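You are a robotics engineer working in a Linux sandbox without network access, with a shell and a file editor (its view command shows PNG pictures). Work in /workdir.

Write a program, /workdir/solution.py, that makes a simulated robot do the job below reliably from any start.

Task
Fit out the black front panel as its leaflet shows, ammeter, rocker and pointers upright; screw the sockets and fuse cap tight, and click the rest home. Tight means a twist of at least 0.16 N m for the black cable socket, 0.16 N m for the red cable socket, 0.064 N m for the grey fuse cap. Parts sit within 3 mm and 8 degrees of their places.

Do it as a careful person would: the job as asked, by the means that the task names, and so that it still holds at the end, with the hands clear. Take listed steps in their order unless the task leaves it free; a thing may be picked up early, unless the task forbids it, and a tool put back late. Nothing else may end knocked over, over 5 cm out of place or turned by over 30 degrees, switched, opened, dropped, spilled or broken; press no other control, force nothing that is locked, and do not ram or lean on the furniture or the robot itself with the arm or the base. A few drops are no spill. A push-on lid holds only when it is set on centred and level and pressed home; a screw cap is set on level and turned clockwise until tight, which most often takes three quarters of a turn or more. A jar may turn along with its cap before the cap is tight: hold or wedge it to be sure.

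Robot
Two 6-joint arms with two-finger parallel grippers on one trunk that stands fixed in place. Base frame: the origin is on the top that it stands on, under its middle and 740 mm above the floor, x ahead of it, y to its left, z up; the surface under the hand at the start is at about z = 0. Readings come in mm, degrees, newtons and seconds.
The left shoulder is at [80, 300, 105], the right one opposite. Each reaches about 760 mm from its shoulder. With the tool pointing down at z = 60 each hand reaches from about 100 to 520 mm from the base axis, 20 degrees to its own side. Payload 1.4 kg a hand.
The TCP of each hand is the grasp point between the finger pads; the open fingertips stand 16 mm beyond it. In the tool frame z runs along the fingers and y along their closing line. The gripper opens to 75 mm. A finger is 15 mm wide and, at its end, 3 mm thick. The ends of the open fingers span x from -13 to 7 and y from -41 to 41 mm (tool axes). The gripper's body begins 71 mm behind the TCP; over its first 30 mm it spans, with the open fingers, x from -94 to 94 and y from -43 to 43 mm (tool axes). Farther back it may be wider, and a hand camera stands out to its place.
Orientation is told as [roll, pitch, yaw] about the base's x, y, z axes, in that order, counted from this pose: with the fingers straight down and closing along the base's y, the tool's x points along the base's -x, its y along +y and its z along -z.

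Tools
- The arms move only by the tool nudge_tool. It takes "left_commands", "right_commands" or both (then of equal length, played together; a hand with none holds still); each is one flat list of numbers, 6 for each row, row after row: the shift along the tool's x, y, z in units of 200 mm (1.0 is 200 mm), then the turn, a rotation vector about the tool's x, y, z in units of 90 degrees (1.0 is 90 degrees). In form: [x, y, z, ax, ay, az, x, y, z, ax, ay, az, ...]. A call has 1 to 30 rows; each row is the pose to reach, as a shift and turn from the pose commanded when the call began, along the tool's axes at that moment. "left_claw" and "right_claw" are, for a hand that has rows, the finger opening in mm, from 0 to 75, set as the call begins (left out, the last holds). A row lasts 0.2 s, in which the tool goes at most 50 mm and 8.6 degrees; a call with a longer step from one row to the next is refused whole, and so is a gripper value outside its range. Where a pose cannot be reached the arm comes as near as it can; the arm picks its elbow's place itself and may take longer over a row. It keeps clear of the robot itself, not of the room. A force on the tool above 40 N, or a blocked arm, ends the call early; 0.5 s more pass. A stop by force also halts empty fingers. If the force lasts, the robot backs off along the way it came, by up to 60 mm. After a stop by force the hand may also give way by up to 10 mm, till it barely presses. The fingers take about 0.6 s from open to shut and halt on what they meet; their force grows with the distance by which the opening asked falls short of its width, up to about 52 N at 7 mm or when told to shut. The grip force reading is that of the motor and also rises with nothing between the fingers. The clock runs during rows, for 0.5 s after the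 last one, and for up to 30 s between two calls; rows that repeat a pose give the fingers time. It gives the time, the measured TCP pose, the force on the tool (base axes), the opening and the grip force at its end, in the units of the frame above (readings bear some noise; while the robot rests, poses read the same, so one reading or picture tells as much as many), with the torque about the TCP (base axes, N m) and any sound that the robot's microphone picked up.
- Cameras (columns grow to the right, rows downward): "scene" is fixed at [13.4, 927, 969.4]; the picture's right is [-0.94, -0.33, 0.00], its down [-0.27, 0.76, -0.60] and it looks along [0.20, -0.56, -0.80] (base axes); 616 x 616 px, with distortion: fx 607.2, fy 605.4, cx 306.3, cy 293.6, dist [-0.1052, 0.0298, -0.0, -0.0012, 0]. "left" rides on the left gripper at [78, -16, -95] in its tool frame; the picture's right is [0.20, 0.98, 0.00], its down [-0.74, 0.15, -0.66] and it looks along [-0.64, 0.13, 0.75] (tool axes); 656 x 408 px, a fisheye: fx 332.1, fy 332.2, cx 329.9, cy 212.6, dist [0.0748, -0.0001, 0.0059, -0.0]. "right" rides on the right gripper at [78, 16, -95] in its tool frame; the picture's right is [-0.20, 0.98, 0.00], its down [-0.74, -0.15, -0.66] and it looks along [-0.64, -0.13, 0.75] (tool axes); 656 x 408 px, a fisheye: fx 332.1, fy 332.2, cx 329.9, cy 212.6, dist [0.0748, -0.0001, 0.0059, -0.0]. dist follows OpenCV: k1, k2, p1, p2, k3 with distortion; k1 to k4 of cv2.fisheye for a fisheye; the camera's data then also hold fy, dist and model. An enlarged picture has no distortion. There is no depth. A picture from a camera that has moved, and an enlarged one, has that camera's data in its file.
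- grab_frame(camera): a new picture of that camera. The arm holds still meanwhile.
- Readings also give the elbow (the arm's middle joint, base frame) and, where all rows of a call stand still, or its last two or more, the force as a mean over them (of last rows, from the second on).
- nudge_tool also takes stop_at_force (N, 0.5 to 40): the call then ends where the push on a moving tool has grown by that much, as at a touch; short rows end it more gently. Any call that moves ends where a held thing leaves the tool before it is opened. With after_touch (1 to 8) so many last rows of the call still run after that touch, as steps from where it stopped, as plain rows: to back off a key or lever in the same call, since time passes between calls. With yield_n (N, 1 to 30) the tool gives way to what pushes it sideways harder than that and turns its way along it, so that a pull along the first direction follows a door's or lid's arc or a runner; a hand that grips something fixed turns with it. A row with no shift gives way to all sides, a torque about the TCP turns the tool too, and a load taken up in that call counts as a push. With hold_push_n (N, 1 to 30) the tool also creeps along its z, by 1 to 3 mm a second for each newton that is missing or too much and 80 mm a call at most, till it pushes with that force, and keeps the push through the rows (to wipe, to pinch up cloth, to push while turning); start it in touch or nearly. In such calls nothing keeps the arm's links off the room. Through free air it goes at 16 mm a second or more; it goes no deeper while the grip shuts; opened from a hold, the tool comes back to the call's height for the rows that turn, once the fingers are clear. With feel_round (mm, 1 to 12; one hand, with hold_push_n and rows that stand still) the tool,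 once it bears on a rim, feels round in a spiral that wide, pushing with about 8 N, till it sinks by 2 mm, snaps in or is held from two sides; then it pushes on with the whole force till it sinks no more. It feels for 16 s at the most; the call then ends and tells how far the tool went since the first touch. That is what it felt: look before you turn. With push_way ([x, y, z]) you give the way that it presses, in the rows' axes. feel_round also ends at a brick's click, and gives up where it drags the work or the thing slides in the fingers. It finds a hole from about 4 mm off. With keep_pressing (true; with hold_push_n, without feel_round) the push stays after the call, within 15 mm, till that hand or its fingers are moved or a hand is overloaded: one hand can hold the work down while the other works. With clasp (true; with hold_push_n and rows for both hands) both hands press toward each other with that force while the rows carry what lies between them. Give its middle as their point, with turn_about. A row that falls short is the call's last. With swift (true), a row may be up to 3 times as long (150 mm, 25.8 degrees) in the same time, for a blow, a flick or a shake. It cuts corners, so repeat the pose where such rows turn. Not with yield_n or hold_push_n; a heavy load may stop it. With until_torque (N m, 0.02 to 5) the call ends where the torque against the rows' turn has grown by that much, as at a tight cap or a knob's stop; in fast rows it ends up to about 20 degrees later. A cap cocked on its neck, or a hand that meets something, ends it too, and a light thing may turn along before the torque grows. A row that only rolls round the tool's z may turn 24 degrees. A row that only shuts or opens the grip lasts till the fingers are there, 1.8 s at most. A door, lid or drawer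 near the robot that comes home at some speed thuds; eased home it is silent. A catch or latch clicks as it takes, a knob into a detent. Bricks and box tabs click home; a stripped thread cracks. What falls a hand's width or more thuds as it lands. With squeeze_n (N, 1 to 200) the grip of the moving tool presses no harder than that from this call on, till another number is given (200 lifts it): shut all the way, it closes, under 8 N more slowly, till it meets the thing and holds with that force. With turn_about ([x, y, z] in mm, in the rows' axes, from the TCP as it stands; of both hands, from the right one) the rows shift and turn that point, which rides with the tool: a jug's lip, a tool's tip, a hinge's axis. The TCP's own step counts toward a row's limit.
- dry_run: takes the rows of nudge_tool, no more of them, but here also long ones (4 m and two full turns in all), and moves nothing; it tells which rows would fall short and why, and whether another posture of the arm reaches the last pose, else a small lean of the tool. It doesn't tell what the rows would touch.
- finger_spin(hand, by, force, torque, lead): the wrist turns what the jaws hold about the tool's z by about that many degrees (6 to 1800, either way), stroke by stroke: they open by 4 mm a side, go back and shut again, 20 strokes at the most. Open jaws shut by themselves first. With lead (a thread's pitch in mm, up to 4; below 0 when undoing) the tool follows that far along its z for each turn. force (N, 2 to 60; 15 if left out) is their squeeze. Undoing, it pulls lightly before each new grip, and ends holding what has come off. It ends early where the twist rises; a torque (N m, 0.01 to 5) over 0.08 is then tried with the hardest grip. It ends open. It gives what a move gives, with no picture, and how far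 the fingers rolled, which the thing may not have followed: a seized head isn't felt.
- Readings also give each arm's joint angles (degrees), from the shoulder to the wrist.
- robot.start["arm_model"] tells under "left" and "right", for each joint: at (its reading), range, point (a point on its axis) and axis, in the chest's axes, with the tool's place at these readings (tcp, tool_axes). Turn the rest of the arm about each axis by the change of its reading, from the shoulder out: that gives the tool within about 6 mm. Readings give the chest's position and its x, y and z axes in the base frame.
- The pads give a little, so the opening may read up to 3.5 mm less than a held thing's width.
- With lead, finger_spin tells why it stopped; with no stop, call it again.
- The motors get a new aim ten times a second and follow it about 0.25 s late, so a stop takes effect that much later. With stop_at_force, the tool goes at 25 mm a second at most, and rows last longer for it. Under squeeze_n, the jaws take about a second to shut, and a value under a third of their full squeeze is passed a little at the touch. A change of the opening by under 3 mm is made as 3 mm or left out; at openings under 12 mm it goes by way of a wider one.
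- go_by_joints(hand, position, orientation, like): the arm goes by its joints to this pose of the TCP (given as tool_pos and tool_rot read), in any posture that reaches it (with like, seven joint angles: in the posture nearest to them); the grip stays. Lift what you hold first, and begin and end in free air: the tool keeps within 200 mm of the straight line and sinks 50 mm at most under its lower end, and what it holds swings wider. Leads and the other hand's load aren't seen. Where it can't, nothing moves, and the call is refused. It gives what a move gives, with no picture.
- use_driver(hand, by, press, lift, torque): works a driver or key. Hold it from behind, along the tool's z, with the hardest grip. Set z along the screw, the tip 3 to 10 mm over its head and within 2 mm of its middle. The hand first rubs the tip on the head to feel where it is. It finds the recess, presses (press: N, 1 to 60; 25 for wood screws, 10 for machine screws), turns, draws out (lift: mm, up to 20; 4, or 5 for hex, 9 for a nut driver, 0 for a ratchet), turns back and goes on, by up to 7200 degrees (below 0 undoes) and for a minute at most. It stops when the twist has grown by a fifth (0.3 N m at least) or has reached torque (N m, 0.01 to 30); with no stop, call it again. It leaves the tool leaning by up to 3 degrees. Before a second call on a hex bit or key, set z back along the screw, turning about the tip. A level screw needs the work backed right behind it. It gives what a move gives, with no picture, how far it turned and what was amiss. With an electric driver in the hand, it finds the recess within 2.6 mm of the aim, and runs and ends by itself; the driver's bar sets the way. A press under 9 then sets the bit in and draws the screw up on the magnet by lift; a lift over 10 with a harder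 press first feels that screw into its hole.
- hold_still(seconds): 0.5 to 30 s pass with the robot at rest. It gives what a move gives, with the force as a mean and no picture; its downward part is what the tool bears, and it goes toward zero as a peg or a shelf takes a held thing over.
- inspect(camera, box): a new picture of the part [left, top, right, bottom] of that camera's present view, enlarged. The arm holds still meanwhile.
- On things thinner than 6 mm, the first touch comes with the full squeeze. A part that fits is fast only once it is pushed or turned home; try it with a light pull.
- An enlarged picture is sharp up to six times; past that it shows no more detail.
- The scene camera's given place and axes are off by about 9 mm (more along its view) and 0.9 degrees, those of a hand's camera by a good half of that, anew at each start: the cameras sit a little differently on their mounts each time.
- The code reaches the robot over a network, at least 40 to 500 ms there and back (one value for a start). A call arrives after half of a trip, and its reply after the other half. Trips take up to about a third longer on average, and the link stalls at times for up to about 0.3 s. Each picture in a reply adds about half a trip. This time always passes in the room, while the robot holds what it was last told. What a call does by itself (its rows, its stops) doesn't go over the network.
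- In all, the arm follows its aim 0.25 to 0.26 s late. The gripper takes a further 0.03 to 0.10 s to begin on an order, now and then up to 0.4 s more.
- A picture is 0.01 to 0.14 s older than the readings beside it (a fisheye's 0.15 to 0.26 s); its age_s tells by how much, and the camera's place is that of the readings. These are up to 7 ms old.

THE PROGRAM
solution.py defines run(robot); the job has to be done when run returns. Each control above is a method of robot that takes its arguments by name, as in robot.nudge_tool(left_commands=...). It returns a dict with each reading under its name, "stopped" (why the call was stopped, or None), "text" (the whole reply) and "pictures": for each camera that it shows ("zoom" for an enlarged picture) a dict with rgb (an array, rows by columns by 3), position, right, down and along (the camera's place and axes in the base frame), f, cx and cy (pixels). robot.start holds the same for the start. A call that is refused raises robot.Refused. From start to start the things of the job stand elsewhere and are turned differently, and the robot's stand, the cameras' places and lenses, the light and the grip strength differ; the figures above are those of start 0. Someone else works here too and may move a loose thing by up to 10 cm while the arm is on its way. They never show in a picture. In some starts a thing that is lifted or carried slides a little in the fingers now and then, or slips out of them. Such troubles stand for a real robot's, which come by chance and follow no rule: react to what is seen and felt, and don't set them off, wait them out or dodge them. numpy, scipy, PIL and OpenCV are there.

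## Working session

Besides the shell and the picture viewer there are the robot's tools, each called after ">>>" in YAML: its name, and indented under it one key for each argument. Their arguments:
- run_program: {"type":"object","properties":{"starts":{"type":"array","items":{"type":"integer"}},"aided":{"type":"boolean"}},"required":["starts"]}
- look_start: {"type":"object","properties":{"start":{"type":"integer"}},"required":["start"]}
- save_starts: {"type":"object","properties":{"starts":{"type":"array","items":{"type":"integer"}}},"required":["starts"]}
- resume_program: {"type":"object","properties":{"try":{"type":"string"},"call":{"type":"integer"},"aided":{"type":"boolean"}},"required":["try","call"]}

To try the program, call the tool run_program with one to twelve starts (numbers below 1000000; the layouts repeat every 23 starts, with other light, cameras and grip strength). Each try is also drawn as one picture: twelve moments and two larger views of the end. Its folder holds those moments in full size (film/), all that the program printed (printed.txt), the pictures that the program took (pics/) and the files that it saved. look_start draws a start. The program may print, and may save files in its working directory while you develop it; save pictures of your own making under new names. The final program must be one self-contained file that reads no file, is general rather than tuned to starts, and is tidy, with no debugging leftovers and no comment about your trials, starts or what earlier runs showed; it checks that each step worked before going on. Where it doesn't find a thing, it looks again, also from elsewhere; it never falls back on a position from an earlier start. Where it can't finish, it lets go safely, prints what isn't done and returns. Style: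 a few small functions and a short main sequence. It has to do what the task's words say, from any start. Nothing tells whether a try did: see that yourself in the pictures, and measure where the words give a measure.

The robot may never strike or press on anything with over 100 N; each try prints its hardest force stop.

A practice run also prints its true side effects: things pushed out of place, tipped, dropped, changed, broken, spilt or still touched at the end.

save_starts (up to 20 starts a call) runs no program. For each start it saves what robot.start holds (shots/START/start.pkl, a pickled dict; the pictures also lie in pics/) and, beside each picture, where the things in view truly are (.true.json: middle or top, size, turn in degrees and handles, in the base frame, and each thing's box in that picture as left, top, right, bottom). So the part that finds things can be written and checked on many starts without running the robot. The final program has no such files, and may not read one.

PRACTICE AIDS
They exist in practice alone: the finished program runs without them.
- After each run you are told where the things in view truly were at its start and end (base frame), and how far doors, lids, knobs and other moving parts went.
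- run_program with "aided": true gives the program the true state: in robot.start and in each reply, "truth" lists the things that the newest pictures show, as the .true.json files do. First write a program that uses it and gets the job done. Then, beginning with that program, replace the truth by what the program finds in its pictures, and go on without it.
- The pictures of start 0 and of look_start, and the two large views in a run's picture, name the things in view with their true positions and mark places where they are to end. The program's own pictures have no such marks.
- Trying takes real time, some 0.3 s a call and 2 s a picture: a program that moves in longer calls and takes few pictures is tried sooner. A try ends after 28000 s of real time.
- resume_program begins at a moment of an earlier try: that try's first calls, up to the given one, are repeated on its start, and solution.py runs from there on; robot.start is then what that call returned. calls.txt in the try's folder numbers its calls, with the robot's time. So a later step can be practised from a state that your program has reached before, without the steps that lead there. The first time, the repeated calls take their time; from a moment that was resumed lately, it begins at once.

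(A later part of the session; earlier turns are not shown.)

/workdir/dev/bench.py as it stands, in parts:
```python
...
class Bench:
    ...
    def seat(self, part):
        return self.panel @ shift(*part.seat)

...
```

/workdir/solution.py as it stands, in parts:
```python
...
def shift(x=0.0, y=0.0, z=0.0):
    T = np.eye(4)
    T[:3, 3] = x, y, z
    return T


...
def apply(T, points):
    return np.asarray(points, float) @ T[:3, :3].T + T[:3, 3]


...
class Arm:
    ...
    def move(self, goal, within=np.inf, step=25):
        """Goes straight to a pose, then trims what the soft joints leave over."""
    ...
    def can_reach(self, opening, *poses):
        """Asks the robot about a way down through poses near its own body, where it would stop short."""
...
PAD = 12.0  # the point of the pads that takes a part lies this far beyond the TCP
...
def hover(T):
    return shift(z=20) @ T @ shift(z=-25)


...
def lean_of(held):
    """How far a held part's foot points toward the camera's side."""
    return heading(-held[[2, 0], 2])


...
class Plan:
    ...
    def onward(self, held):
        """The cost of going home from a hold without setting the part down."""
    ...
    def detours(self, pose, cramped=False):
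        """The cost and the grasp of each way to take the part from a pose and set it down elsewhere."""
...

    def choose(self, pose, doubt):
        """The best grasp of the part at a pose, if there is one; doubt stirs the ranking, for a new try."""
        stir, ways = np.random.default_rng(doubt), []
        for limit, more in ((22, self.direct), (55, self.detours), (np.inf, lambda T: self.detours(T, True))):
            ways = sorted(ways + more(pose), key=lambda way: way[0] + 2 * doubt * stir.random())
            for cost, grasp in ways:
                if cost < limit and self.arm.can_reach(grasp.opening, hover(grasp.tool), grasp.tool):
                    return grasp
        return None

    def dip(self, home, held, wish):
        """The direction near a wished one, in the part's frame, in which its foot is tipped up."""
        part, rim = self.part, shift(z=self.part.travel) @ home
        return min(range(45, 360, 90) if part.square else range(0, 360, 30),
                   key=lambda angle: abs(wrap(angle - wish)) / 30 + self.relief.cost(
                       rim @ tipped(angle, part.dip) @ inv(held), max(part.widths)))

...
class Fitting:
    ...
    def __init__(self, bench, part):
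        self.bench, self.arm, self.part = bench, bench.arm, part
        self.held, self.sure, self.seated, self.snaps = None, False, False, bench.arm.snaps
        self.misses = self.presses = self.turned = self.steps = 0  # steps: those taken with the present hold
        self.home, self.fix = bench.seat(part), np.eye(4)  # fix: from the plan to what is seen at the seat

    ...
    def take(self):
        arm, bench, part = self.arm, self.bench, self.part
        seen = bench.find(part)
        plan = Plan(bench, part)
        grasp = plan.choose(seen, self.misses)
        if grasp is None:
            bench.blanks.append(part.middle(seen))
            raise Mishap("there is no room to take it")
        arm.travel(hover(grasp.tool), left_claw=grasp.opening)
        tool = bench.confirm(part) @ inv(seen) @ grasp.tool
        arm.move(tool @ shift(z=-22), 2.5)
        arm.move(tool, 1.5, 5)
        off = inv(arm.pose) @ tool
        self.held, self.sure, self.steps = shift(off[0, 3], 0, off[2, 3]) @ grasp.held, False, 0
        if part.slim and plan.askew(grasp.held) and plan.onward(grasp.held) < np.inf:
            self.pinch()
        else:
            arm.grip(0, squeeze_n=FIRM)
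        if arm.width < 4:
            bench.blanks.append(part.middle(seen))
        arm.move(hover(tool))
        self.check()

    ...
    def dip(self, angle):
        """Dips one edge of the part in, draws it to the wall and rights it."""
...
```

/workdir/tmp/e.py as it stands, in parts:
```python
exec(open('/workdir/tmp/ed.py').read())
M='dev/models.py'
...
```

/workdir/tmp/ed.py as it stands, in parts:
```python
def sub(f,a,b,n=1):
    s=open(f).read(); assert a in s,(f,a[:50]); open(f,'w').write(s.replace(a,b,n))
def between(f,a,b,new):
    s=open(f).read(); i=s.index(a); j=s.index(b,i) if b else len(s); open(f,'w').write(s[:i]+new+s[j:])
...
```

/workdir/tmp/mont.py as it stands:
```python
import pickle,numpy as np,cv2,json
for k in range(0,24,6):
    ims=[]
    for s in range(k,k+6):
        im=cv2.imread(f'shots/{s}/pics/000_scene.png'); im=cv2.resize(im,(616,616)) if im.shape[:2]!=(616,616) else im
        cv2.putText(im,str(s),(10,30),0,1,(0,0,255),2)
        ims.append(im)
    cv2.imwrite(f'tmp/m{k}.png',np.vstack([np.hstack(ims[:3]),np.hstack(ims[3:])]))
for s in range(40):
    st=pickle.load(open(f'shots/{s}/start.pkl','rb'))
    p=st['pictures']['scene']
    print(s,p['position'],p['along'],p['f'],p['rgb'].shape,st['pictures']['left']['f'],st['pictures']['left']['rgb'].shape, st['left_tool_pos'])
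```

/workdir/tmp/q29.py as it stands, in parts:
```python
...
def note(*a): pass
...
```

```bash
cd /workdir && awk '$2>300 && $2<520' runs/036_start287/calls.txt | awk '{printf "%s:%s:%s ", $1,$2,substr($4,1,4)} END{print ""}' && ls runs/036_start287/pics | grep png | tr '\n' ' '; cat dev/mont.py
```

```text
149:300.6:nudg 150:302.0:nudg 151:303.5:nudg 152:306.3:nudg 153:307.2:nudg 154:308.2:nudg 155:309.2:nudg 156:310.7:nudg 157:314.1:nudg 158:315.7:nudg 159:317.0:nudg 160:319.5:nudg 161:319.5:insp 162:328.5:nudg 163:328.5:insp 164:329.8:nudg 165:331.5:nudg 166:332.7:nudg 167:333.9:nudg 168:335.2:nudg 169:339.9:nudg 170:339.9:insp 171:348.7:nudg 172:348.8:insp 173:350.1:nudg 174:351.8:nudg 175:353.0:nudg 176:354.1:nudg 177:355.5:nudg 178:360.3:nudg 179:360.4:insp 180:369.2:nudg 181:369.2:insp 182:370.5:nudg 183:372.2:nudg 184:373.4:nudg 185:374.6:nudg 186:375.9:nudg 187:380.7:nudg 188:380.7:insp 189:390.0:nudg 190:390.1:insp 191:391.3:nudg 192:393.1:nudg 193:394.3:nudg 194:395.5:nudg 195:396.9:nudg 196:401.6:nudg 197:401.7:insp 198:410.6:nudg 199:410.6:insp 200:411.9:nudg 201:413.7:nudg 202:415.0:nudg 203:416.2:nudg 204:417.6:nudg 205:422.2:nudg 206:422.3:insp 207:431.2:nudg 208:431.2:insp 209:432.5:nudg 210:434.3:nudg 211:435.6:nudg 212:436.8:nudg 213:438.2:nudg 214:442.9:nudg 215:442.9:insp 216:452.1:nudg 217:452.2:insp 218:453.4:nudg 219:455.2:nudg 220:456.4:nudg 221:457.5:nudg 222:458.9:nudg 223:463.6:nudg 224:463.6:insp 225:472.5:nudg 226:472.6:insp 227:473.9:nudg 228:475.6:nudg 229:476.8:nudg 230:477.9:nudg 231:479.3:nudg 232:484.1:nudg 233:484.1:insp 234:493.4:nudg 235:493.5:insp 236:494.8:nudg 237:496.5:nudg 238:497.7:nudg 239:498.9:nudg 240:500.2:nudg 241:504.9:nudg 242:505.0:insp 243:511.7:nudg 244:511.8:insp 245:513.0:nudg 246:514.8:nudg 247:516.6:nudg 248:518.0:nudg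 249:518.0:insp 
000_left.png 000_right.png 000_scene.png 002_left.png 005_left.png 007_left.png 010_left.png 012_left.png 015_left.png 017_left.png 020_left.png 023_left.png 025_left.png 028_left.png 030_left.png 033_left.png 036_left.png 038_left.png 041_left.png 044_left.png 047_zoom.png 049_zoom.png 059_zoom.png 062_zoom.png 063_left.png 088_zoom.png 090_zoom.png 101_zoom.png 103_zoom.png 104_left.png 128_zoom.png 131_zoom.png 136_zoom.png 148_zoom.png 152_zoom.png 159_zoom.png 169_zoom.png 171_zoom.png 172_left.png 193_zoom.png 196_zoom.png 203_zoom.png 206_zoom.png 213_zoom.png 216_zoom.png 223_zoom.png 226_zoom.png 233_zoom.png 236_zoom.png 243_zoom.png 245_zoom.png 253_zoom.png 255_zoom.png 263_zoom.png 265_zoom.png 273_zoom.png 275_zoom.png 282_zoom.png 285_zoom.png 290_zoom.png 301_zoom.png 305_zoom.png 313_zoom.png 322_zoom.png 324_zoom.png 325_left.png 353_zoom.png 358_zoom.png 363_zoom.png 365_zoom.png 366_left.png 443_zoom.png 447_zoom.png 454_zoom.png 457_zoom.png 458_left.png 530_zoom.png 533_zoom.png 539_zoom.png 542_zoom.png 543_left.png 565_zoom.png 567_zoom.png 569_zoom.png 574_zoom.png 576_zoom.png 585_zoom.png 593_zoom.png 597_zoom.png 602_zoom.png 605_zoom.png 606_left.png 663_zoom.png 668_zoom.png 673_zoom.png 677_zoom.png 678_left.png 696_zoom.png 699_zoom.png 705_zoom.png 708_zoom.png 709_left.png 731_zoom.png 732_left.png import sys,cv2,numpy as np
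# mont.py out cols scale files...
out,cols,sc=sys.argv[1],int(sys.argv[2]),float(sys.argv[3]);fs=sys.argv[4:]
ims=[cv2.imread(f) for f in fs]
H=max(i.shape[0] for i in ims);W=max(i.shape[1] for i in ims)
o=[]
for f,i in zip(fs,ims):
    c=np.zeros((H,W,3),np.uint8);c[:i.shape[0],:i.shape[1]]=i
    c=cv2.resize(c,None,fx=sc,fy=sc,interpolation=cv2.INTER_AREA if sc<1 else cv2.INTER_CUBIC)
    cv2.putText(c,f.split('/')[-1][:-4][:28],(4,14),0,.5,(255,0,255),1,cv2.LINE_AA);o.append(c)
while len(o)%cols:o.append(o[0]*0)
cv2.imwrite(out,np.vstack([np.hstack(o[k:k+cols]) for k in range(0,len(o),cols)]))
```

```bash
cd /workdir/runs/036_start287/pics && python3 /workdir/dev/mont.py /workdir/tmp/m1.png 4 0.5 172_left.png 193_zoom.png 196_zoom.png 203_zoom.png 206_zoom.png 226_zoom.png 256_zoom.png 2>/dev/null; python3 /workdir/dev/mont.py /workdir/tmp/m1.png 4 0.5 193_zoom.png 196_zoom.png 206_zoom.png 226_zoom.png 255_zoom.png 275_zoom.png 285_zoom.png 290_zoom.png; cd /workdir; cat dev/build.sh dev/tail.py dev/e12.py dev/ls.sh
```

```text
#!/bin/bash
# build.sh parts... -> solution.py
cd /workdir/dev; for f in "$@"; do cat $f.py; echo; echo; done > ../solution.py
import pickle, time
np.set_printoptions(precision=2, suppress=True, linewidth=200)
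LOG = open('log.txt', 'w'); RECS = []; CALLS = []; T0 = time.time()
def note(*a):
    print(f'[{time.time()-T0:5.0f}]', *[round(float(x), 2) if isinstance(x, (float, np.floating)) else x for x in a], file=LOG, flush=True)
def extra(r): return ' / '.join(l for l in r['text'].split('\n') if l and not l.startswith(('left_', 'right_', 'chest', 'clock', 'left joints allow', 'right joints allow')))
class Spy:
    def __init__(s, robot): s.robot = robot; s.start = robot.start; s.Refused = robot.Refused; s.n = 0
    def __getattr__(s, name):
        def f(**k):
            r = getattr(s.robot, name)(**k); s.n += 1
            CALLS.append((s.n, name, k, {a: b for a, b in r.items() if a != 'pictures'})); pickle.dump(CALLS, open('calls.pkl', 'wb'))
            o = {a: b for a, b in k.items() if a not in ('left_commands', 'camera', 'hand')}
            if name in ('inspect', 'grab_frame'): note(f'#{s.n}', name)
            elif name == 'dry_run': note(f'#{s.n}', name, r['text'][:150])
            else: note(f'#{s.n}', name[:6], len(k.get('left_commands', [])) // 6, o or '', 't', r['clock'], r['left_tool_pos'], 'F', r['left_ft_force'], 'Tz', r['left_torque'][2], 'w', r['left_width'], r['left_grip_force'], extra(r))
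            return r
        return f
_look = Arm.look
def look(self, *a, **k):
    v = _look(self, *a, **k)
    RECS.append(dict(n=self.robot.n, lens={k: x for k, x in v.lens.items() if k != 'rgb'}, camera=v.camera, pose=self.pose, read=self.read, width=self.width, errors=self.errors, tag=getattr(self, 'tag', '')))
    pickle.dump(RECS, open('recs.pkl', 'wb'))
    return v
Arm.look = look
def truths(robot):
    t = robot.start['truth']
    if isinstance(t, dict): t = [x for v in t.values() for x in (v['things'] if isinstance(v, dict) else v)]
    return {x['name']: x for x in t}
SHOWN = [0]
def show(view, shape, pose, part, more=()):
    im = view.lens['rgb']; u = view.pixels(apply(pose, shape.corners)); c = (u.min(0) + u.max(0)) / 2
    h = max(np.ptp(u, axis=0).max() * 0.85, 30); s = 150 / h
    M = np.array([[s, 0, 150 - s * c[0]], [0, s, 150 - s * c[1]]])
    im = cv2.warpAffine(im, M, (300, 300), flags=cv2.INTER_CUBIC)
    for sh, T in [(shape, pose), *more]:
        for p in view.edges(sh, T)[1]: cv2.circle(im, tuple(np.round((M[:, :2] @ p + M[:, 2]) * 16).astype(int)), 10, (255, 0, 255), -1, cv2.LINE_AA, 4)
    SHOWN[0] += 1
    cv2.imwrite(f"s{RECS[-1]['n']:03d}_{part.name.replace(' ', '')}.png", np.ascontiguousarray(im[..., ::-1]))
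_check = Fitting.check
def check(self, *a):
    prior = self.held; _check(self, *a); RECS[-1].update(prior=prior, held=self.held, part=self.part.name); pickle.dump(RECS, open('recs.pkl', 'wb'))
Fitting.check = check
def keep(bench, **more):
    ix = PARTS.index
    pickle.dump(dict(panel=bench.panel, errors=bench.arm.errors, sightings=bench.arm.sightings, loose=[ix(p) for p in bench.loose],
                     places={ix(p): T for p, T in bench.places.items()}, clutter=bench.things, leaflet=bench.leaflet, guesses=[(a, ix(p), T) for a, p, T in bench.guesses], **more), open(f'state{bench.arm.robot.n:03d}.pkl', 'wb'))
def restore(robot, blob):
    import base64
    d = pickle.loads(base64.b64decode(blob)); arm = Arm.__new__(Arm)
    arm.snaps = 0; arm.robot, arm.errors, arm.sightings = robot, d['errors'], d['sightings']; arm.heed(robot.start)
    arm.lens = robot.grab_frame(camera='left')['pictures']['left']; arm.mount = inv(arm.read) @ read_camera(arm.lens)
    bench = Bench(arm, d['panel']); bench.loose = [PARTS[i] for i in d['loose']]
    bench.places = {PARTS[i]: T for i, T in d['places'].items()}; bench.things = d['clutter']; bench.more = d; bench.leaflet = d['leaflet']; arm.snaps = 0
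    bench.guesses = [(a, PARTS[i], T) for a, i, T in d.get('guesses', [])]
    return bench
import traceback
def job(bench, parts):
    for part in parts:
        note('=====', part.name); keep(bench); w = Fitting(bench, part)
        try:
            ok = w.complete()
            note('DONE' if ok else 'FAILED', part.name, w.misses)
            if ok and part.mark: w.sits()
        except Exception: note('CRASH', traceback.format_exc()[-700:].replace('\n', ' ')); ok = False; bench.arm.grip(60)
        if not ok: bench.loose.remove(part)
def run(robot):
    robot = Spy(robot); arm = Arm(robot)
    panel = find_panel(arm); note('PANEL', six(panel), arm.errors)
    bench = Bench(arm, panel); bench.survey(); keep(bench)
    job(bench, list(PARTS))
    arm.travel(downward(FOOT + (240, 0, 70), 0), left_claw=75)
#!/bin/bash
# condensed log: run from [to]
W=600 /workdir/dev/lg.sh "$@" | python3 -c "
import sys,re
n='';out=[]
for l in sys.stdin:
    l=l.strip()
    if l.startswith('#'):
        n=l.split()[0];m=re.search(r' w [\d.]+ [\d.]+ (.+)',l)
        if m: out.append(n+'!'+re.sub(r'; the commanded pose is now the measured one|\(left hand\)|stopped in ','',m.group(1))[:${X:-110}])
        elif 'dry_run' in l and 'every row' not in l: out.append('dry!')
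        continue
    if l.startswith(('guess','plan direct','local','above','dipped','dragged','righted','grasp off')) and not ${A:-0}: continue
    l=re.sub(r'(\d\.\d)\d(?=[ \]])',r'\1',l) if '[' in l and not l.startswith(('measure','in hand','seen','at')) else l
    if l.startswith('measure'): l=re.sub(r'[()\[\]]','',l.split('[',1)[1])[:${M:-32}]
    if l.startswith('at '): l=re.sub(r'(\d+)\.\d+(?=[ \]].*low)',r'\1',l).replace('tilt','t').replace('yaw','y')
    if l.startswith('====='): out.append('\n'+n+' '+l)
    else: out.append(l.replace('[ ','[').replace(' ]',']'))
print(' | '.join(out))"
```

View /workdir/tmp/m1.png

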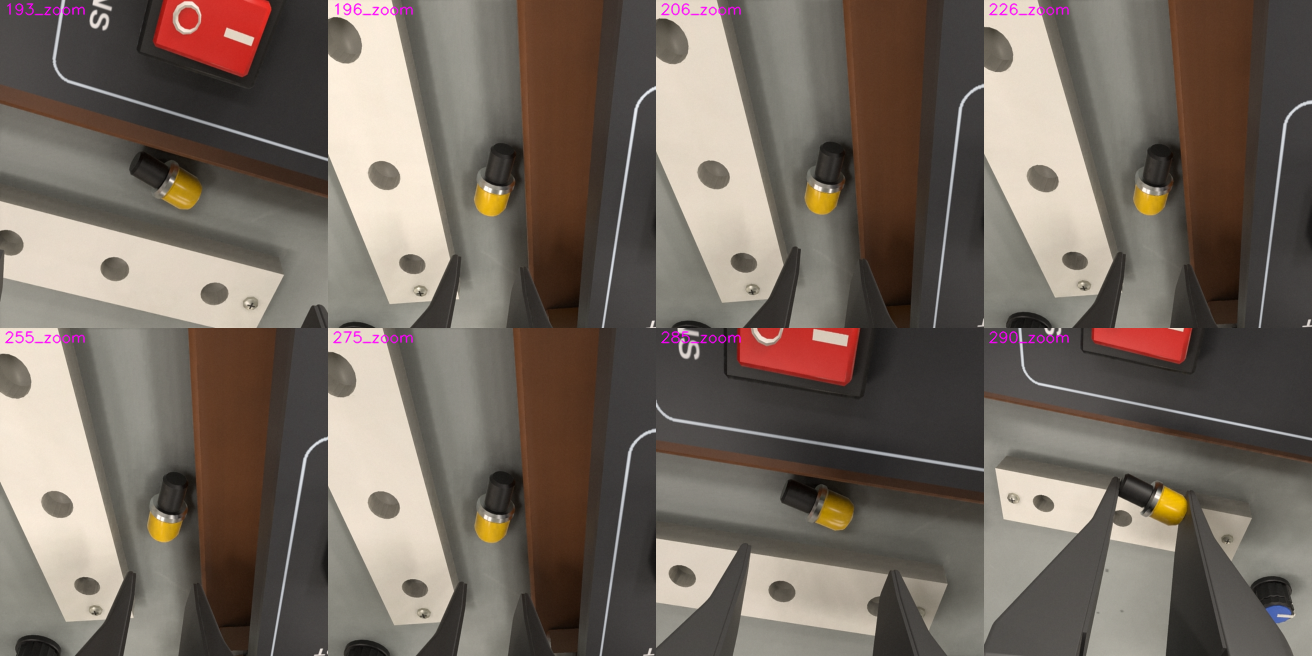

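```bash
cd /workdir && python3 - <<'E'
exec(open('tmp/ed.py').read())
between(P,"    def choose(self","    def dip(self",'''    def choose(self, pose, doubt, foiled):
        """The best grasp of the part at a pose, if there is one.

        For a new try, doubt stirs the ranking, and a grasp like one of the foiled tool poses counts as worse."""
        def blame(tool):
            return 14 * sum(norm((T - tool)[:3, 3]) < 15 and abs(T[:3, 1] @ tool[:3, 1]) > 0.9 for T in foiled)

        stir, ways = np.random.default_rng(doubt), []
        for limit, more in ((22, self.direct), (55, self.detours), (np.inf, lambda T: self.detours(T, True))):
            ways += [(cost + blame(grasp.tool), grasp) for cost, grasp in more(pose)]
            for cost, grasp in sorted(ways, key=lambda way: way[0] + 2 * doubt * stir.random()):
                if cost < limit and self.arm.can_reach(grasp.opening, hover(grasp.tool), grasp.tool):
                    note("plan", cost, grasp.cost, "lean", lean_of(grasp.held), "tilt", np.degrees(np.arcsin(-grasp.tool[2, 0])), "pad", apply(inv(grasp.held), (0, 0, PAD)), "open", grasp.opening, "direct" if self.onward(grasp.held) < np.inf else "detour")
                    return grasp
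        return None

''')
sub(J,"plan.choose(seen, self.misses)","plan.choose(seen, self.misses, self.foiled)")
sub(J,"        self.home, self.fix = bench.seat(part)","        self.foiled = []  # the grasps that the fingers did not get to\n        self.home, self.fix = bench.seat(part)")
sub(J,"""        arm.move(tool @ shift(z=-22), 2.5)
        arm.move(tool, 1.5, 5)
""","""        self.foiled.append(tool)
        arm.move(tool @ shift(z=-22), 2.5)
        arm.move(tool, 1.5, 5)
        self.foiled.pop()
""")
E
dev/build.sh geo kin vis models parts match arm panel bench plan job tail e12; python3 -c "import ast;ast.parse(open('solution.py').read())"; cat dev/bench.py
```

```text
# ---------------------------------------------------------------- the loose parts on the table

ON_TABLE = (4, 4, 0.7, 1, 1, 10)
TABLE = np.stack(np.meshgrid(np.arange(20, 700, 4.0), np.arange(-180, 820, 4.0), 12.0,
                             indexing="ij"), -1)[:, :, 0]
# Bearing and range from the arm's foot, then the stance of the look.
SURVEY = [(-50, 200, 280, -5), (-42, 420, 350, 10), (-15, 470, 350, 10), (15, 260, 330, 0, -20, 90),
          (45, 430, 350, 10), (65, 220, 280, -5), (0, 170, 280, -5)]
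VANTAGES = [(0, 0, 0), (0, 0, 45), (0, 0, -45), (0, 18, 0), (0, -18, 0), (0, 0, 90), (0, 0, -90),
            (-15, 0, 0), (-15, 0, 60), (-15, 0, -60)]
LEAFLET_SLOPE = 1.95


def outlooks(panel, swing):
    """The tool poses for a survey: over the open table, and along the panel's two sides."""
    poses = [gaze(apply(upright(*FOOT[:2], bearing + swing), (out, 0, 0)), *stance)
             for bearing, out, *stance in SURVEY]
    for place, side in ((3, -1), (5, 1)):
        target = apply(panel, (30, 140 * side, -PANEL_TOP))
        poses.insert(place, gaze(target, 300, 0, 0, swing - 12 * side - heading(target - FOOT)))
    return poses


def find_leaflet(views, panel):
    """The middle of the foot of the white leaflet behind the panel, from the light inside its rim."""
    rim = [(up / LEAFLET_SLOPE, 210 * side, up, 0, -side, 0) for side in (1, -1) for up in range(6, 150, 6)]
    rim += [(0, y, 0, 0.46, 0, 0.89) for y in range(-200, 201, 16)]
    edge, inward = np.hsplit(np.array(rim), 2)
    poses = [panel @ upright(*place, -PANEL_TOP)
             for place in product(range(129, 170, 3), range(-60, 121, 3), range(-4, 5))]
    points = np.array([apply(T, np.vstack([edge + 3 * inward, edge - 3 * inward])) for T in poses])
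    score = 0
    for view in views:
        u = view.pixels(points)
        inside, outside = np.hsplit(np.log((view.sample(u).min(2) + 5) / view.table.min()), 2)
        seen = np.minimum(*np.hsplit(view.sample(u, view.clear), 2))
        score += (seen * ramp(inside, -0.4, -0.1) * np.clip(inside - outside, -0.05, 0.15)).sum(1)
    return poses[np.argmax(score)]


def leaflet_heights(points, panel, leaflet):
    """How high the panel's leaflet, and that of the next station, stand over places on the table."""
    ours, theirs = (apply(inv(T), points) for T in (leaflet, panel @ shift(160, -575)))
    return np.maximum(*(np.clip(LEAFLET_SLOPE * (p[..., 0] + 6), 0, 270) * (abs(p[..., 1]) < 215)
                        for p in (ours, theirs)))


def things_in(views, panel, leaflet):
    """The places on the table where most views show something other than its plain top."""
    busy = []
    for view in views:
        image = np.sqrt(view.rgb / view.table + 0.05)
        size = int(view.lens["f"] / 16) | 1
        plain = cv2.medianBlur(np.uint8(np.clip(image * 150, 0, 255)), 2 * size + 1) / 150
        odd = np.float32(ramp(norm(image - plain, axis=2), 0.05, 0.3)) * view.clear
        odd, u = cv2.GaussianBlur(odd, (0, 0), size / 7), view.pixels(TABLE)
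        seen = (norm(TABLE - view.camera[:3, 3], axis=2) < 520) & (view.sample(u, view.clear) > 0.9)
        busy.append(np.ma.masked_where(~seen, view.sample(u, odd)))
    busy = np.ma.median(np.ma.stack(busy), 0).filled(0)
    x, y, _ = np.moveaxis(apply(inv(panel), TABLE), -1, 0)
    busy[(abs(x) < 133) & (abs(y) < 117) | (leaflet_heights(TABLE, panel, leaflet) > 0)] = 0
    busy = cv2.GaussianBlur(busy, (0, 0), 1.5)
    return TABLE[(busy == cv2.dilate(busy, np.ones((7, 7)))) & (busy > 0.05)]


def identify(views, place, parts, wanted, reach=25):
    """For each part, how well it suits the thing at a place, and its pose there."""
    def worth(view):
        rings = view.pixels(place + lathe((12, 0), (40, 0)))[None]
        return view.scale(shift(*place)) * (view.sample(rings, view.clear).mean() - 0.3)

    patches = [Patch(view, place, 47 + reach) for view in sorted(views, key=worth)[:-4:-1] if worth(view) > 0]
    shown = {hue for hue in HUES for patch in patches if patch.colours[hue].sum() > 20}
    for part in parts if patches else ():
        if part.hue and part.hue not in shown:
            continue
        for tilt in part.rests if part is wanted else part.rests[:part.usual]:
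            poses = part.lies(*place[:2], tilt, views[0].floor)
            score, pose = best_match(patches, part.shape, poses, max(reach, part.shape.radius))
            yield score, part, oriented(patches[0].view, part, pose)


def oriented(view, part, pose):
    """The pose, turned about the part's own axis to where its mark shows best."""
    if not part.mark or pose[2, 2] < 0.4:
        return pose
    step = 90 * len(set(part.widths)) if part.square else 1
    poses = [pose @ turn(z=angle) for angle in range(0, 360, step)]
    slides = grid(part.play, 0.5).reshape(-1, 1, 2) @ FLAT
    light, dark = (np.array([view.sample(view.pixels(apply(T, points + slides))).min(2).mean(1) for T in poses])
                   for points in part.mark)
    pose = poses[(light - dark).max(1).argmax()]
    return pose if part.square else pose @ turn(z=slant(view, pose, np.array(part.mark[0])))


def slant(view, pose, pointer):
    """The angle from points that should lie along a pointer's line to the line, whose edges add up sharpest there."""
    band = np.linspace(pointer[0], pointer[-1] + (1.5, 0, 0), 16)[:, None] + np.outer(range(-35, 36), (0, 0.1, 0))

    def sharpness(angle):
        profile = view.sample(view.pixels(apply(pose @ turn(z=angle), band))).mean(0)
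        return np.square(np.diff(profile, axis=0)).sum()

    return max(np.arange(-30, 30, 0.5), key=sharpness)


class Bench:
    """What is known of the table: the panel, the leaflet, the parts still loose and other things."""

    def __init__(self, arm, panel):
        self.arm, self.panel, self.leaflet = arm, panel, None
        self.loose, self.places, self.things, self.guesses = list(PARTS), {}, [], []
        self.blanks = []  # one place for each time that the hand went for a part in vain
        arm.fence = panel[0, 3] + 115

    def look(self, target=None, radius=60):
        """A view of the table without the fixture, or a close one of the fixture without the fitted parts."""
        view = self.arm.look(target, radius)
        view.cover(STAND, self.arm.stand)
        view.cover(UPPER_ARM, self.arm.upper_arm)
        view.floor = 0.0 if target is None else self.floor(target)
        if view.floor:
            view.screens.append((FIXTURE, self.panel))
            for part in PARTS:
                view.cover(HOLE, self.panel @ shift(*part.seat[:2]))
                if part not in self.loose:
                    view.screen(part.shape, self.seat(part))
        else:
            view.screen(FIXTURE, self.panel)
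        return view

    def seat(self, part):
        return self.panel @ shift(*part.seat)

    def hides(self, eye, points):
        """For each point, whether the panel or the rack stands between it and an eye."""
        back = inv(self.panel)
        return FIXTURE.hits(apply(back, eye), apply(back, points)).min(0) < 1

    def floor(self, place):
        """The height of the table, or of the fixture, at a place."""
        x, y, _ = apply(inv(self.panel), place)
        share = FIXTURE.hits(np.array([x, y, 100 - PANEL_TOP]), np.array([[x, y, -PANEL_TOP]])).min()
        return round(100 * max(1 - share, 0))

    def possible(self, match):
        """Whether a match lets its part lie on something, off seats, leaflets and where the hand went in vain."""
        _, part, pose = match
        middle, low = part.middle(pose), apply(pose, part.shape.corners)[:, 2].min()
        floor, blanks = self.floor(middle), sum(norm((middle - place)[:2]) < 15 for place in self.blanks)
        seated = any(norm((middle - self.seat(p)[:3, 3])[:2]) < p.widths[0] / 2 + 4 for p in PARTS)
        printed = leaflet_heights(middle, self.panel, self.leaflet) > 0
        return abs(low - floor) < 3 and not seated and not printed and blanks < (1 if floor else 3)

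    def search_panel(self, part):
        """Guesses at where a part lies if it has fallen onto the panel."""
        for x, y in product((-60, 45), (-45, 45)):
            place = apply(self.panel, (x, y - 25 * (x > 0) * (y > 0), 12))
            self.arm.travel(gaze(place, 240), left_claw=75)
            yield from identify([self.look(place, 100)], place, [part], part, 70)

    def survey(self, wanted=None, swing=0):
        """Looks over the whole table and notes which part each thing on it may be.

        With a swing it looks from other angles, and for the wanted part on the panel too."""
        views = []
        for pose in outlooks(self.panel, swing):
            self.arm.travel(pose, left_claw=0)
            views.append(self.look())
        self.leaflet = find_leaflet(views, self.panel)
        note("leaflet", six(inv(self.panel) @ self.leaflet))
        self.things, self.places = things_in(views, self.panel, self.leaflet), {}
        ours = [place for place in self.things if apply(inv(self.panel), place)[1] > -385]
        matches = [match for place in ours for match in identify(views, place, self.loose, wanted)]
        if swing:
            matches += self.search_panel(wanted)
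        self.guesses = list(filter(self.possible, matches))
        self.assign()

    def assign(self):
        """Gives each loose part that has no place the best of the guesses left."""
        for score, part, pose in sorted(self.guesses, key=lambda match: -match[0]):
            taken = [p.middle(T) for p, T in self.places.items()]
            free = all(norm(part.middle(pose) - place) > 22 for place in taken)
            if score > 0.13 and free and part in self.loose and part not in self.places:
                self.places[part] = pose
                note("guess", part.name, score, part.middle(pose), pose[2, 2], heading(pose[:, 0]))
        taken = [p.middle(T) for p, T in self.places.items()]
        self.things = [place for place in self.things if all(norm(place - p) > 48 for p in taken)]

    def vantage(self, part, attempt):
        """The tool pose from which a part shows best; each new attempt passes over one more."""
        pose, relief = self.places[part], Relief(self, part)
        corners = apply(pose, part.shape.corners * (1.3, 1.3, 1)) + (0, 0, 2)

        def cost(T):
            eye = apply(T, CAMERA)
            hidden = self.hides(eye, corners) | (SHOULDER.hits(eye, corners).min(0) < 1)
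            return min(relief.cost(T, 75), 99) + 8 * (1 + T[2, 2]) + abs(T[2, 1]) + 40 * hidden.mean()

        poses = sorted((gaze(part.middle(pose), 230, *stance) for stance in VANTAGES), key=cost)
        return next((T for T in poses[attempt:] + poses[:attempt] if self.arm.can_reach(75, T)), poses[0])

    def measure(self, part, attempt):
        """Takes a close look at a part; where it is not, that place is given up."""
        self.arm.travel(self.vantage(part, attempt), left_claw=75)
        place = part.middle(self.places.pop(part))
        self.guesses = [(score, p, T) for score, p, T in self.guesses
                        if p is not part or norm(p.middle(T) - place) > 25]
        view = self.look(place)
        found = list(filter(self.possible, identify([view], place, [part] if view.floor else self.loose, part)))
        note("measure", part.name, [(p.name, round(float(s), 2)) for s, p, _ in sorted(found, key=lambda m: -m[0])[:3]])
        best = max([0.17, *(score for score, _, _ in found)])
        starts = [shift(*part.middle(pose)) @ turn(z=yaw) @ shift(*-part.middle(pose)) @ pose
                  for score, seen, pose in found if seen is part and score > 0.85 * best for yaw in (0, -6, 6)]
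        pose, support = max([(None, 0), *(fit(view, part.shape, start, ON_TABLE) for start in starts)],
                            key=lambda pair: pair[1])
        if support > max(0.25, 0.075 / best):
            self.places[part] = oriented(view, part, pose)
            note("  at", apply(inv(self.panel), part.middle(pose)), "low", apply(pose, part.shape.corners)[:, 2].min(), "tilt", pose[2, 2], "yaw", heading(self.places[part][:, 0]), support)
            show(view, part.shape, self.places[part], part)
        return part in self.places

    def confirm(self, part):
        """The pose of a part, seen from just over it if it shows; it must not have moved much."""
        pose = self.places[part]
        view = self.look(part.middle(pose))
        view.screens.append((SHOULDER, np.eye(4)))
        note("shows", view.shows(apply(pose, part.shape.corners)).mean())
        if view.shows(apply(pose, part.shape.corners)).mean() < 0.45:
            return pose
        score, pose = best_match([Patch(view, part.middle(pose), 72)], part.shape, [pose], 14)
        pose, support = fit(view, part.shape, pose, ON_TABLE)
        note("confirm", part.middle(pose) - part.middle(self.places[part]), six(inv(self.places[part]) @ pose)[3:], score, support)
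        show(view, part.shape, pose, part)
        if score < (0.1 if part.hue and not view.floor else 0.15) or support < 0.2:
            self.blanks.append(part.middle(self.places[part]))
            raise Mishap("it is not where it was")
        self.places[part] = pose
        return pose

    def find(self, part):
        """Looks at the places where a part may be, and over the whole table when they run out."""
        for attempt, swing in enumerate((None, 0, 12, -12)):
            if swing is not None:
                self.survey(part, swing)
            for _ in range(4 + 6 * attempt):
                if part in self.places and self.measure(part, attempt):
                    return self.places[part]
                self.assign()
        self.blanks = []
        raise Lost("it is not to be found")
```

>>> run_program:
  starts: [287,284,282,288,279,285]
  aided: true

```text
start 287: the program ran to its end; ended at 1107 s after 607 calls; force stops 0; side effects: none; picture: runs/037_start287/film.png
truly, at the start (base frame, mm): panel fuse middle [460.0, 171.0, 19.0], turned -82.0 degrees; ammeter middle [406.0, 647.0, 18.0], turned -41.0 degrees; mains rocker middle [521.0, 185.0, 17.0], turned -88.0 degrees; green lamp lens middle [336.0, 251.0, 8.0], turned 156.0 degrees; yellow lamp lens middle [385.0, 322.0, 8.0], turned -18.0 degrees; black cable socket middle [147.0, 468.0, 17.0], turned -29.0 degrees; red cable socket middle [256.0, 271.0, 17.0], turned 0.0 degrees; grey fuse cap middle [498.0, 662.0, 10.0], turned -161.0 degrees; red pointer knob middle [225.0, 361.0, 11.0], turned 110.0 degrees; blue pointer knob middle [486.0, 229.0, 11.0], turned -79.0 degrees; red scrap tray middle [350.0, -340.0, 15.0], turned -90.0 degrees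; red guard knob middle [270.0, -235.0, 9.0], turned 180.0 degrees; clear roller guard middle [265.0, -115.0, 6.0], turned -90.0 degrees; yellow roller knob middle [390.0, 45.0, 9.0], turned 180.0 degrees; panel leaflet middle [629.0, 465.0, 133.0], turned -90.0 degrees; worn drive roller middle [460.0, 45.0, 6.0], turned -90.0 degrees
truly, at the end (base frame, mm): ammeter middle [443.0, 495.0, 46.0], turned -89.0 degrees; mains rocker middle [377.0, 388.0, 49.0], turned -90.0 degrees; green lamp lens middle [447.0, 428.0, 53.0], turned 134.0 degrees; yellow lamp lens middle [447.0, 386.0, 53.0], turned 51.0 degrees; black cable socket middle [300.0, 510.0, 51.0], turned -167.0 degrees; red cable socket middle [300.0, 390.0, 51.0], turned 14.0 degrees; grey fuse cap middle [300.0, 450.0, 68.0], turned -92.0 degrees; red pointer knob middle [373.0, 504.0, 63.0], turned -90.0 degrees; blue pointer knob middle [373.0, 446.0, 63.0], turned -89.0 degrees; red scrap tray middle [350.0, -340.0, 15.0], turned -90.0 degrees; red guard knob middle [270.0, -235.0, 9.0], turned 180.0 degrees; clear roller guard middle [265.0, -115.0, 6.0], turned -90.0 degrees; drive leaflet middle [629.0, -125.0, 133.0], turned -90.0 degrees; yellow roller knob middle [390.0, 45.0, 9.0], turned 180.0 degrees; worn drive roller middle [460.0, 45.0, 6.0], turned -90.0 degrees; panel leaflet middle [629.0, 465.0, 133.0], turned -90.0 degrees
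Setback with the fuse cap: the hand is held up

start 284: the program ran to its end; ended at 1275 s after 627 calls; force stops 0; side effects: none; picture: runs/037_start284/film.png
truly, at the start (base frame, mm): panel fuse middle [458.0, 63.0, 19.0], turned 156.0 degrees; ammeter middle [315.0, 441.0, 18.0], turned -176.0 degrees; mains rocker middle [380.0, -15.0, 12.0], turned -166.0 degrees; green lamp lens middle [178.0, 100.0, 8.0], turned 131.0 degrees; yellow lamp lens middle [367.0, 167.0, 8.0], turned 161.0 degrees; black cable socket middle [217.0, 256.0, 17.0], turned 36.0 degrees; red cable socket middle [595.0, 26.0, 17.0], turned -66.0 degrees; grey fuse cap middle [213.0, 394.0, 10.0], turned -83.0 degrees; red pointer knob middle [213.0, 481.0, 11.0], turned 169.0 degrees; blue pointer knob middle [503.0, 13.0, 11.0], turned -162.0 degrees; clear roller guard middle [265.0, -265.0, 6.0], turned -90.0 degrees; red guard knob middle [270.0, -385.0, 9.0], turned 180.0 degrees; yellow roller knob middle [390.0, -105.0, 9.0], turned 180.0 degrees; drive leaflet middle [629.0, -275.0, 133.0], turned -90.0 degrees; red scrap tray middle [350.0, -490.0, 15.0], turned -90.0 degrees; worn drive roller middle [460.0, -105.0, 6.0], turned -90.0 degrees
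truly, at the end (base frame, mm): ammeter middle [443.0, 345.0, 46.0], turned -90.0 degrees; mains rocker middle [377.0, 238.0, 49.0], turned -91.0 degrees; green lamp lens middle [447.0, 278.0, 53.0], turned -45.0 degrees; yellow lamp lens middle [447.0, 236.0, 53.0], turned 108.0 degrees; black cable socket middle [300.0, 360.0, 51.0], turned 16.0 degrees; red cable socket middle [300.0, 240.0, 51.0], turned -169.0 degrees; grey fuse cap middle [300.0, 300.0, 68.0], turned -26.0 degrees; red pointer knob middle [373.0, 354.0, 63.0], turned -90.0 degrees; blue pointer knob middle [373.0, 296.0, 63.0], turned -88.0 degrees; clear roller guard middle [265.0, -265.0, 6.0], turned -90.0 degrees; red guard knob middle [270.0, -385.0, 9.0], turned 180.0 degrees; yellow roller knob middle [390.0, -105.0, 9.0], turned 180.0 degrees; drive leaflet middle [629.0, -275.0, 133.0], turned -90.0 degrees; red scrap tray middle [350.0, -490.0, 15.0], turned -90.0 degrees; worn drive roller middle [460.0, -105.0, 6.0], turned -90.0 degrees; new drive roller middle [300.0, -105.0, 6.0], turned -65.0 degrees
Setback with the yellow lens: the hand is held up

start 282: the program ran to its end; ended at 1302 s after 620 calls; force stops 0; side effects: none; picture: runs/037_start282/film.png
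truly, at the start (base frame, mm): panel fuse middle [423.0, 182.0, 19.0], turned 101.0 degrees; ammeter middle [413.0, 582.0, 18.0], turned -57.0 degrees; mains rocker middle [460.0, 133.0, 12.0], turned 96.0 degrees; green lamp lens middle [170.0, 205.0, 8.0], turned 74.0 degrees; yellow lamp lens middle [327.0, 118.0, 8.0], turned -8.0 degrees; black cable socket middle [273.0, 544.0, 17.0], turned 150.0 degrees; red cable socket middle [295.0, 191.0, 17.0], turned -76.0 degrees; grey fuse cap middle [396.0, 657.0, 10.0], turned 169.0 degrees; red pointer knob middle [442.0, 662.0, 11.0], turned -91.0 degrees; blue pointer knob middle [172.0, 365.0, 11.0], turned -169.0 degrees; red scrap tray middle [350.0, -390.0, 15.0], turned -90.0 degrees; red guard knob middle [270.0, -285.0, 9.0], turned 180.0 degrees; clear roller guard middle [265.0, -165.0, 6.0], turned -90.0 degrees; drive leaflet middle [629.0, -175.0, 133.0], turned -90.0 degrees; yellow roller knob middle [390.0, -5.0, 9.0], turned 180.0 degrees; worn drive roller middle [460.0, -5.0, 6.0], turned -90.0 degrees
truly, at the end (base frame, mm): ammeter middle [443.0, 445.0, 46.0], turned -90.0 degrees; mains rocker middle [377.0, 338.0, 49.0], turned -90.0 degrees; green lamp lens middle [447.0, 378.0, 53.0], turned -105.0 degrees; yellow lamp lens middle [447.0, 336.0, 53.0], turned -90.0 degrees; black cable socket middle [300.0, 460.0, 51.0], turned -50.0 degrees; red cable socket middle [300.0, 340.0, 51.0], turned -35.0 degrees; grey fuse cap middle [300.0, 400.0, 68.0], turned 171.0 degrees; red pointer knob middle [373.0, 454.0, 63.0], turned -90.0 degrees; blue pointer knob middle [373.0, 396.0, 63.0], turned -90.0 degrees; red scrap tray middle [350.0, -390.0, 15.0], turned -90.0 degrees; red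 guard knob middle [270.0, -285.0, 9.0], turned 180.0 degrees; clear roller guard middle [265.0, -165.0, 6.0], turned -90.0 degrees; drive leaflet middle [629.0, -175.0, 133.0], turned -90.0 degrees; yellow roller knob middle [390.0, -5.0, 9.0], turned 180.0 degrees; panel leaflet middle [618.0, 377.0, 133.0], turned -91.0 degrees; worn drive roller middle [460.0, -5.0, 6.0], turned -90.0 degrees
Setback with the ammeter: it is not where it was

start 288: the program ran to its end; ended at 1189 s after 604 calls; force stops 0; side effects: none; picture: runs/037_start288/film.png
truly, at the start (base frame, mm): panel fuse middle [487.0, 524.0, 19.0], turned 47.0 degrees; ammeter middle [455.0, 608.0, 18.0], turned -50.0 degrees; mains rocker middle [508.0, 102.0, 12.0], turned -163.0 degrees; green lamp lens middle [226.0, 260.0, 8.0], turned 166.0 degrees; yellow lamp lens middle [290.0, 119.0, 8.0], turned -161.0 degrees; black cable socket middle [194.0, 343.0, 17.0], turned -135.0 degrees; red cable socket middle [491.0, 166.0, 17.0], turned 121.0 degrees; grey fuse cap middle [249.0, 660.0, 10.0], turned -123.0 degrees; red pointer knob middle [372.0, 611.0, 11.0], turned 29.0 degrees; blue pointer knob middle [132.0, 184.0, 11.0], turned -106.0 degrees; red scrap tray middle [350.0, -390.0, 15.0], turned -90.0 degrees; red guard knob middle [270.0, -285.0, 9.0], turned 180.0 degrees; clear roller guard middle [265.0, -165.0, 6.0], turned -90.0 degrees; drive leaflet middle [629.0, -175.0, 133.0], turned -90.0 degrees; yellow roller knob middle [390.0, -5.0, 9.0], turned 180.0 degrees; worn drive roller middle [460.0, -5.0, 6.0], turned -90.0 degrees
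truly, at the end (base frame, mm): ammeter middle [443.0, 445.0, 46.0], turned -90.0 degrees; mains rocker middle [377.0, 338.0, 49.0], turned -91.0 degrees; green lamp lens middle [447.0, 378.0, 53.0], turned 127.0 degrees; yellow lamp lens middle [447.0, 336.0, 53.0], turned 89.0 degrees; black cable socket middle [300.0, 460.0, 51.0], turned 142.0 degrees; red cable socket middle [300.0, 340.0, 51.0], turned -89.0 degrees; grey fuse cap middle [300.0, 400.0, 68.0], turned 170.0 degrees; red pointer knob middle [373.0, 454.0, 63.0], turned -93.0 degrees; blue pointer knob middle [373.0, 396.0, 63.0], turned -92.0 degrees; red scrap tray middle [350.0, -390.0, 15.0], turned -90.0 degrees; red guard knob middle [270.0, -285.0, 9.0], turned 180.0 degrees; clear roller guard middle [265.0, -165.0, 6.0], turned -90.0 degrees; drive leaflet middle [629.0, -175.0, 133.0], turned -90.0 degrees; yellow roller knob middle [390.0, -5.0, 9.0], turned 180.0 degrees; worn drive roller middle [460.0, -5.0, 6.0], turned -90.0 degrees; new drive roller middle [300.0, -5.0, 6.0], turned -65.0 degrees
Setback with the rocker: the hand is held up

start 279: the program ran to its end; ended at 1421 s after 689 calls; force stops 0; side effects: none; picture: runs/037_start279/film.png
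truly, at the start (base frame, mm): panel fuse middle [580.0, 112.0, 19.0], turned 34.0 degrees; ammeter middle [462.0, 580.0, 18.0], turned -86.0 degrees; mains rocker middle [421.0, 135.0, 12.0], turned -70.0 degrees; green lamp lens middle [279.0, 269.0, 8.0], turned -17.0 degrees; yellow lamp lens middle [480.0, 248.0, 8.0], turned 104.0 degrees; black cable socket middle [213.0, 524.0, 17.0], turned 174.0 degrees; red cable socket middle [241.0, 183.0, 17.0], turned -133.0 degrees; grey fuse cap middle [231.0, 300.0, 10.0], turned 86.0 degrees; red pointer knob middle [394.0, 612.0, 11.0], turned 16.0 degrees; blue pointer knob middle [344.0, 175.0, 11.0], turned -94.0 degrees; red scrap tray middle [350.0, -390.0, 15.0], turned -90.0 degrees; red guard knob middle [270.0, -285.0, 9.0], turned 180.0 degrees; clear roller guard middle [265.0, -165.0, 6.0], turned -90.0 degrees; panel leaflet middle [618.0, 372.0, 133.0], turned -92.0 degrees; drive leaflet middle [629.0, -175.0, 133.0], turned -90.0 degrees; yellow roller knob middle [390.0, -5.0, 9.0], turned 180.0 degrees
truly, at the end (base frame, mm): ammeter middle [443.0, 445.0, 46.0], turned -91.0 degrees; mains rocker middle [377.0, 338.0, 49.0], turned -91.0 degrees; green lamp lens middle [447.0, 378.0, 53.0], turned -55.0 degrees; yellow lamp lens middle [447.0, 336.0, 53.0], turned -66.0 degrees; black cable socket middle [300.0, 460.0, 51.0], turned -174.0 degrees; red cable socket middle [300.0, 340.0, 51.0], turned -66.0 degrees; grey fuse cap middle [300.0, 400.0, 68.0], turned 7.0 degrees; red pointer knob middle [373.0, 454.0, 63.0], turned -89.0 degrees; blue pointer knob middle [373.0, 396.0, 63.0], turned -89.0 degrees; red scrap tray middle [350.0, -390.0, 15.0], turned -90.0 degrees; red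 guard knob middle [270.0, -285.0, 9.0], turned 180.0 degrees; clear roller guard middle [265.0, -165.0, 6.0], turned -90.0 degrees; drive leaflet middle [629.0, -175.0, 133.0], turned -90.0 degrees; yellow roller knob middle [390.0, -5.0, 9.0], turned 180.0 degrees; worn drive roller middle [460.0, -5.0, 6.0], turned -90.0 degrees; panel leaflet middle [618.0, 372.0, 133.0], turned -92.0 degrees
Setback with the red knob: it did not go in

start 285: the program ran to its end; ended at 1322 s after 587 calls; force stops 0; side effects: none; picture: runs/037_start285/film.png
truly, at the start (base frame, mm): panel fuse middle [256.0, 136.0, 19.0], turned -143.0 degrees; ammeter middle [375.0, 604.0, 18.0], turned 145.0 degrees; mains rocker middle [489.0, 187.0, 12.0], turned 78.0 degrees; green lamp lens middle [378.0, 154.0, 8.0], turned 94.0 degrees; yellow lamp lens middle [330.0, 174.0, 8.0], turned 59.0 degrees; black cable socket middle [229.0, 659.0, 17.0], turned -80.0 degrees; red cable socket middle [418.0, 232.0, 17.0], turned -118.0 degrees; grey fuse cap middle [110.0, 664.0, 10.0], turned 85.0 degrees; red pointer knob middle [120.0, 447.0, 11.0], turned -129.0 degrees; blue pointer knob middle [327.0, 319.0, 11.0], turned 88.0 degrees; red scrap tray middle [300.0, -340.0, 15.0], turned -90.0 degrees; red guard knob middle [220.0, -235.0, 9.0], turned 180.0 degrees; panel leaflet middle [579.0, 465.0, 133.0], turned -90.0 degrees; drive leaflet middle [579.0, -125.0, 133.0], turned -90.0 degrees; worn drive roller middle [410.0, 45.0, 6.0], turned -90.0 degrees; yellow roller knob middle [340.0, 45.0, 9.0], turned 180.0 degrees
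truly, at the end (base frame, mm): ammeter middle [393.0, 495.0, 46.0], turned -90.0 degrees; mains rocker middle [327.0, 388.0, 49.0], turned -91.0 degrees; green lamp lens middle [397.0, 428.0, 53.0], turned -68.0 degrees; yellow lamp lens middle [397.0, 386.0, 53.0], turned -39.0 degrees; black cable socket middle [250.0, 510.0, 51.0], turned -94.0 degrees; red cable socket middle [250.0, 390.0, 51.0], turned -159.0 degrees; grey fuse cap middle [250.0, 450.0, 68.0], turned 91.0 degrees; red pointer knob middle [323.0, 504.0, 63.0], turned -90.0 degrees; blue pointer knob middle [323.0, 446.0, 63.0], turned -89.0 degrees; red scrap tray middle [300.0, -340.0, 15.0], turned -90.0 degrees; red guard knob middle [220.0, -235.0, 9.0], turned 180.0 degrees; drive leaflet middle [579.0, -125.0, 133.0], turned -90.0 degrees; clear roller guard middle [215.0, -115.0, 6.0], turned -90.0 degrees; yellow roller knob middle [340.0, 45.0, 9.0], turned 180.0 degrees; new drive roller middle [250.0, 45.0, 6.0], turned -65.0 degrees; panel leaflet middle [579.0, 465.0, 133.0], turned -90.0 degrees
```

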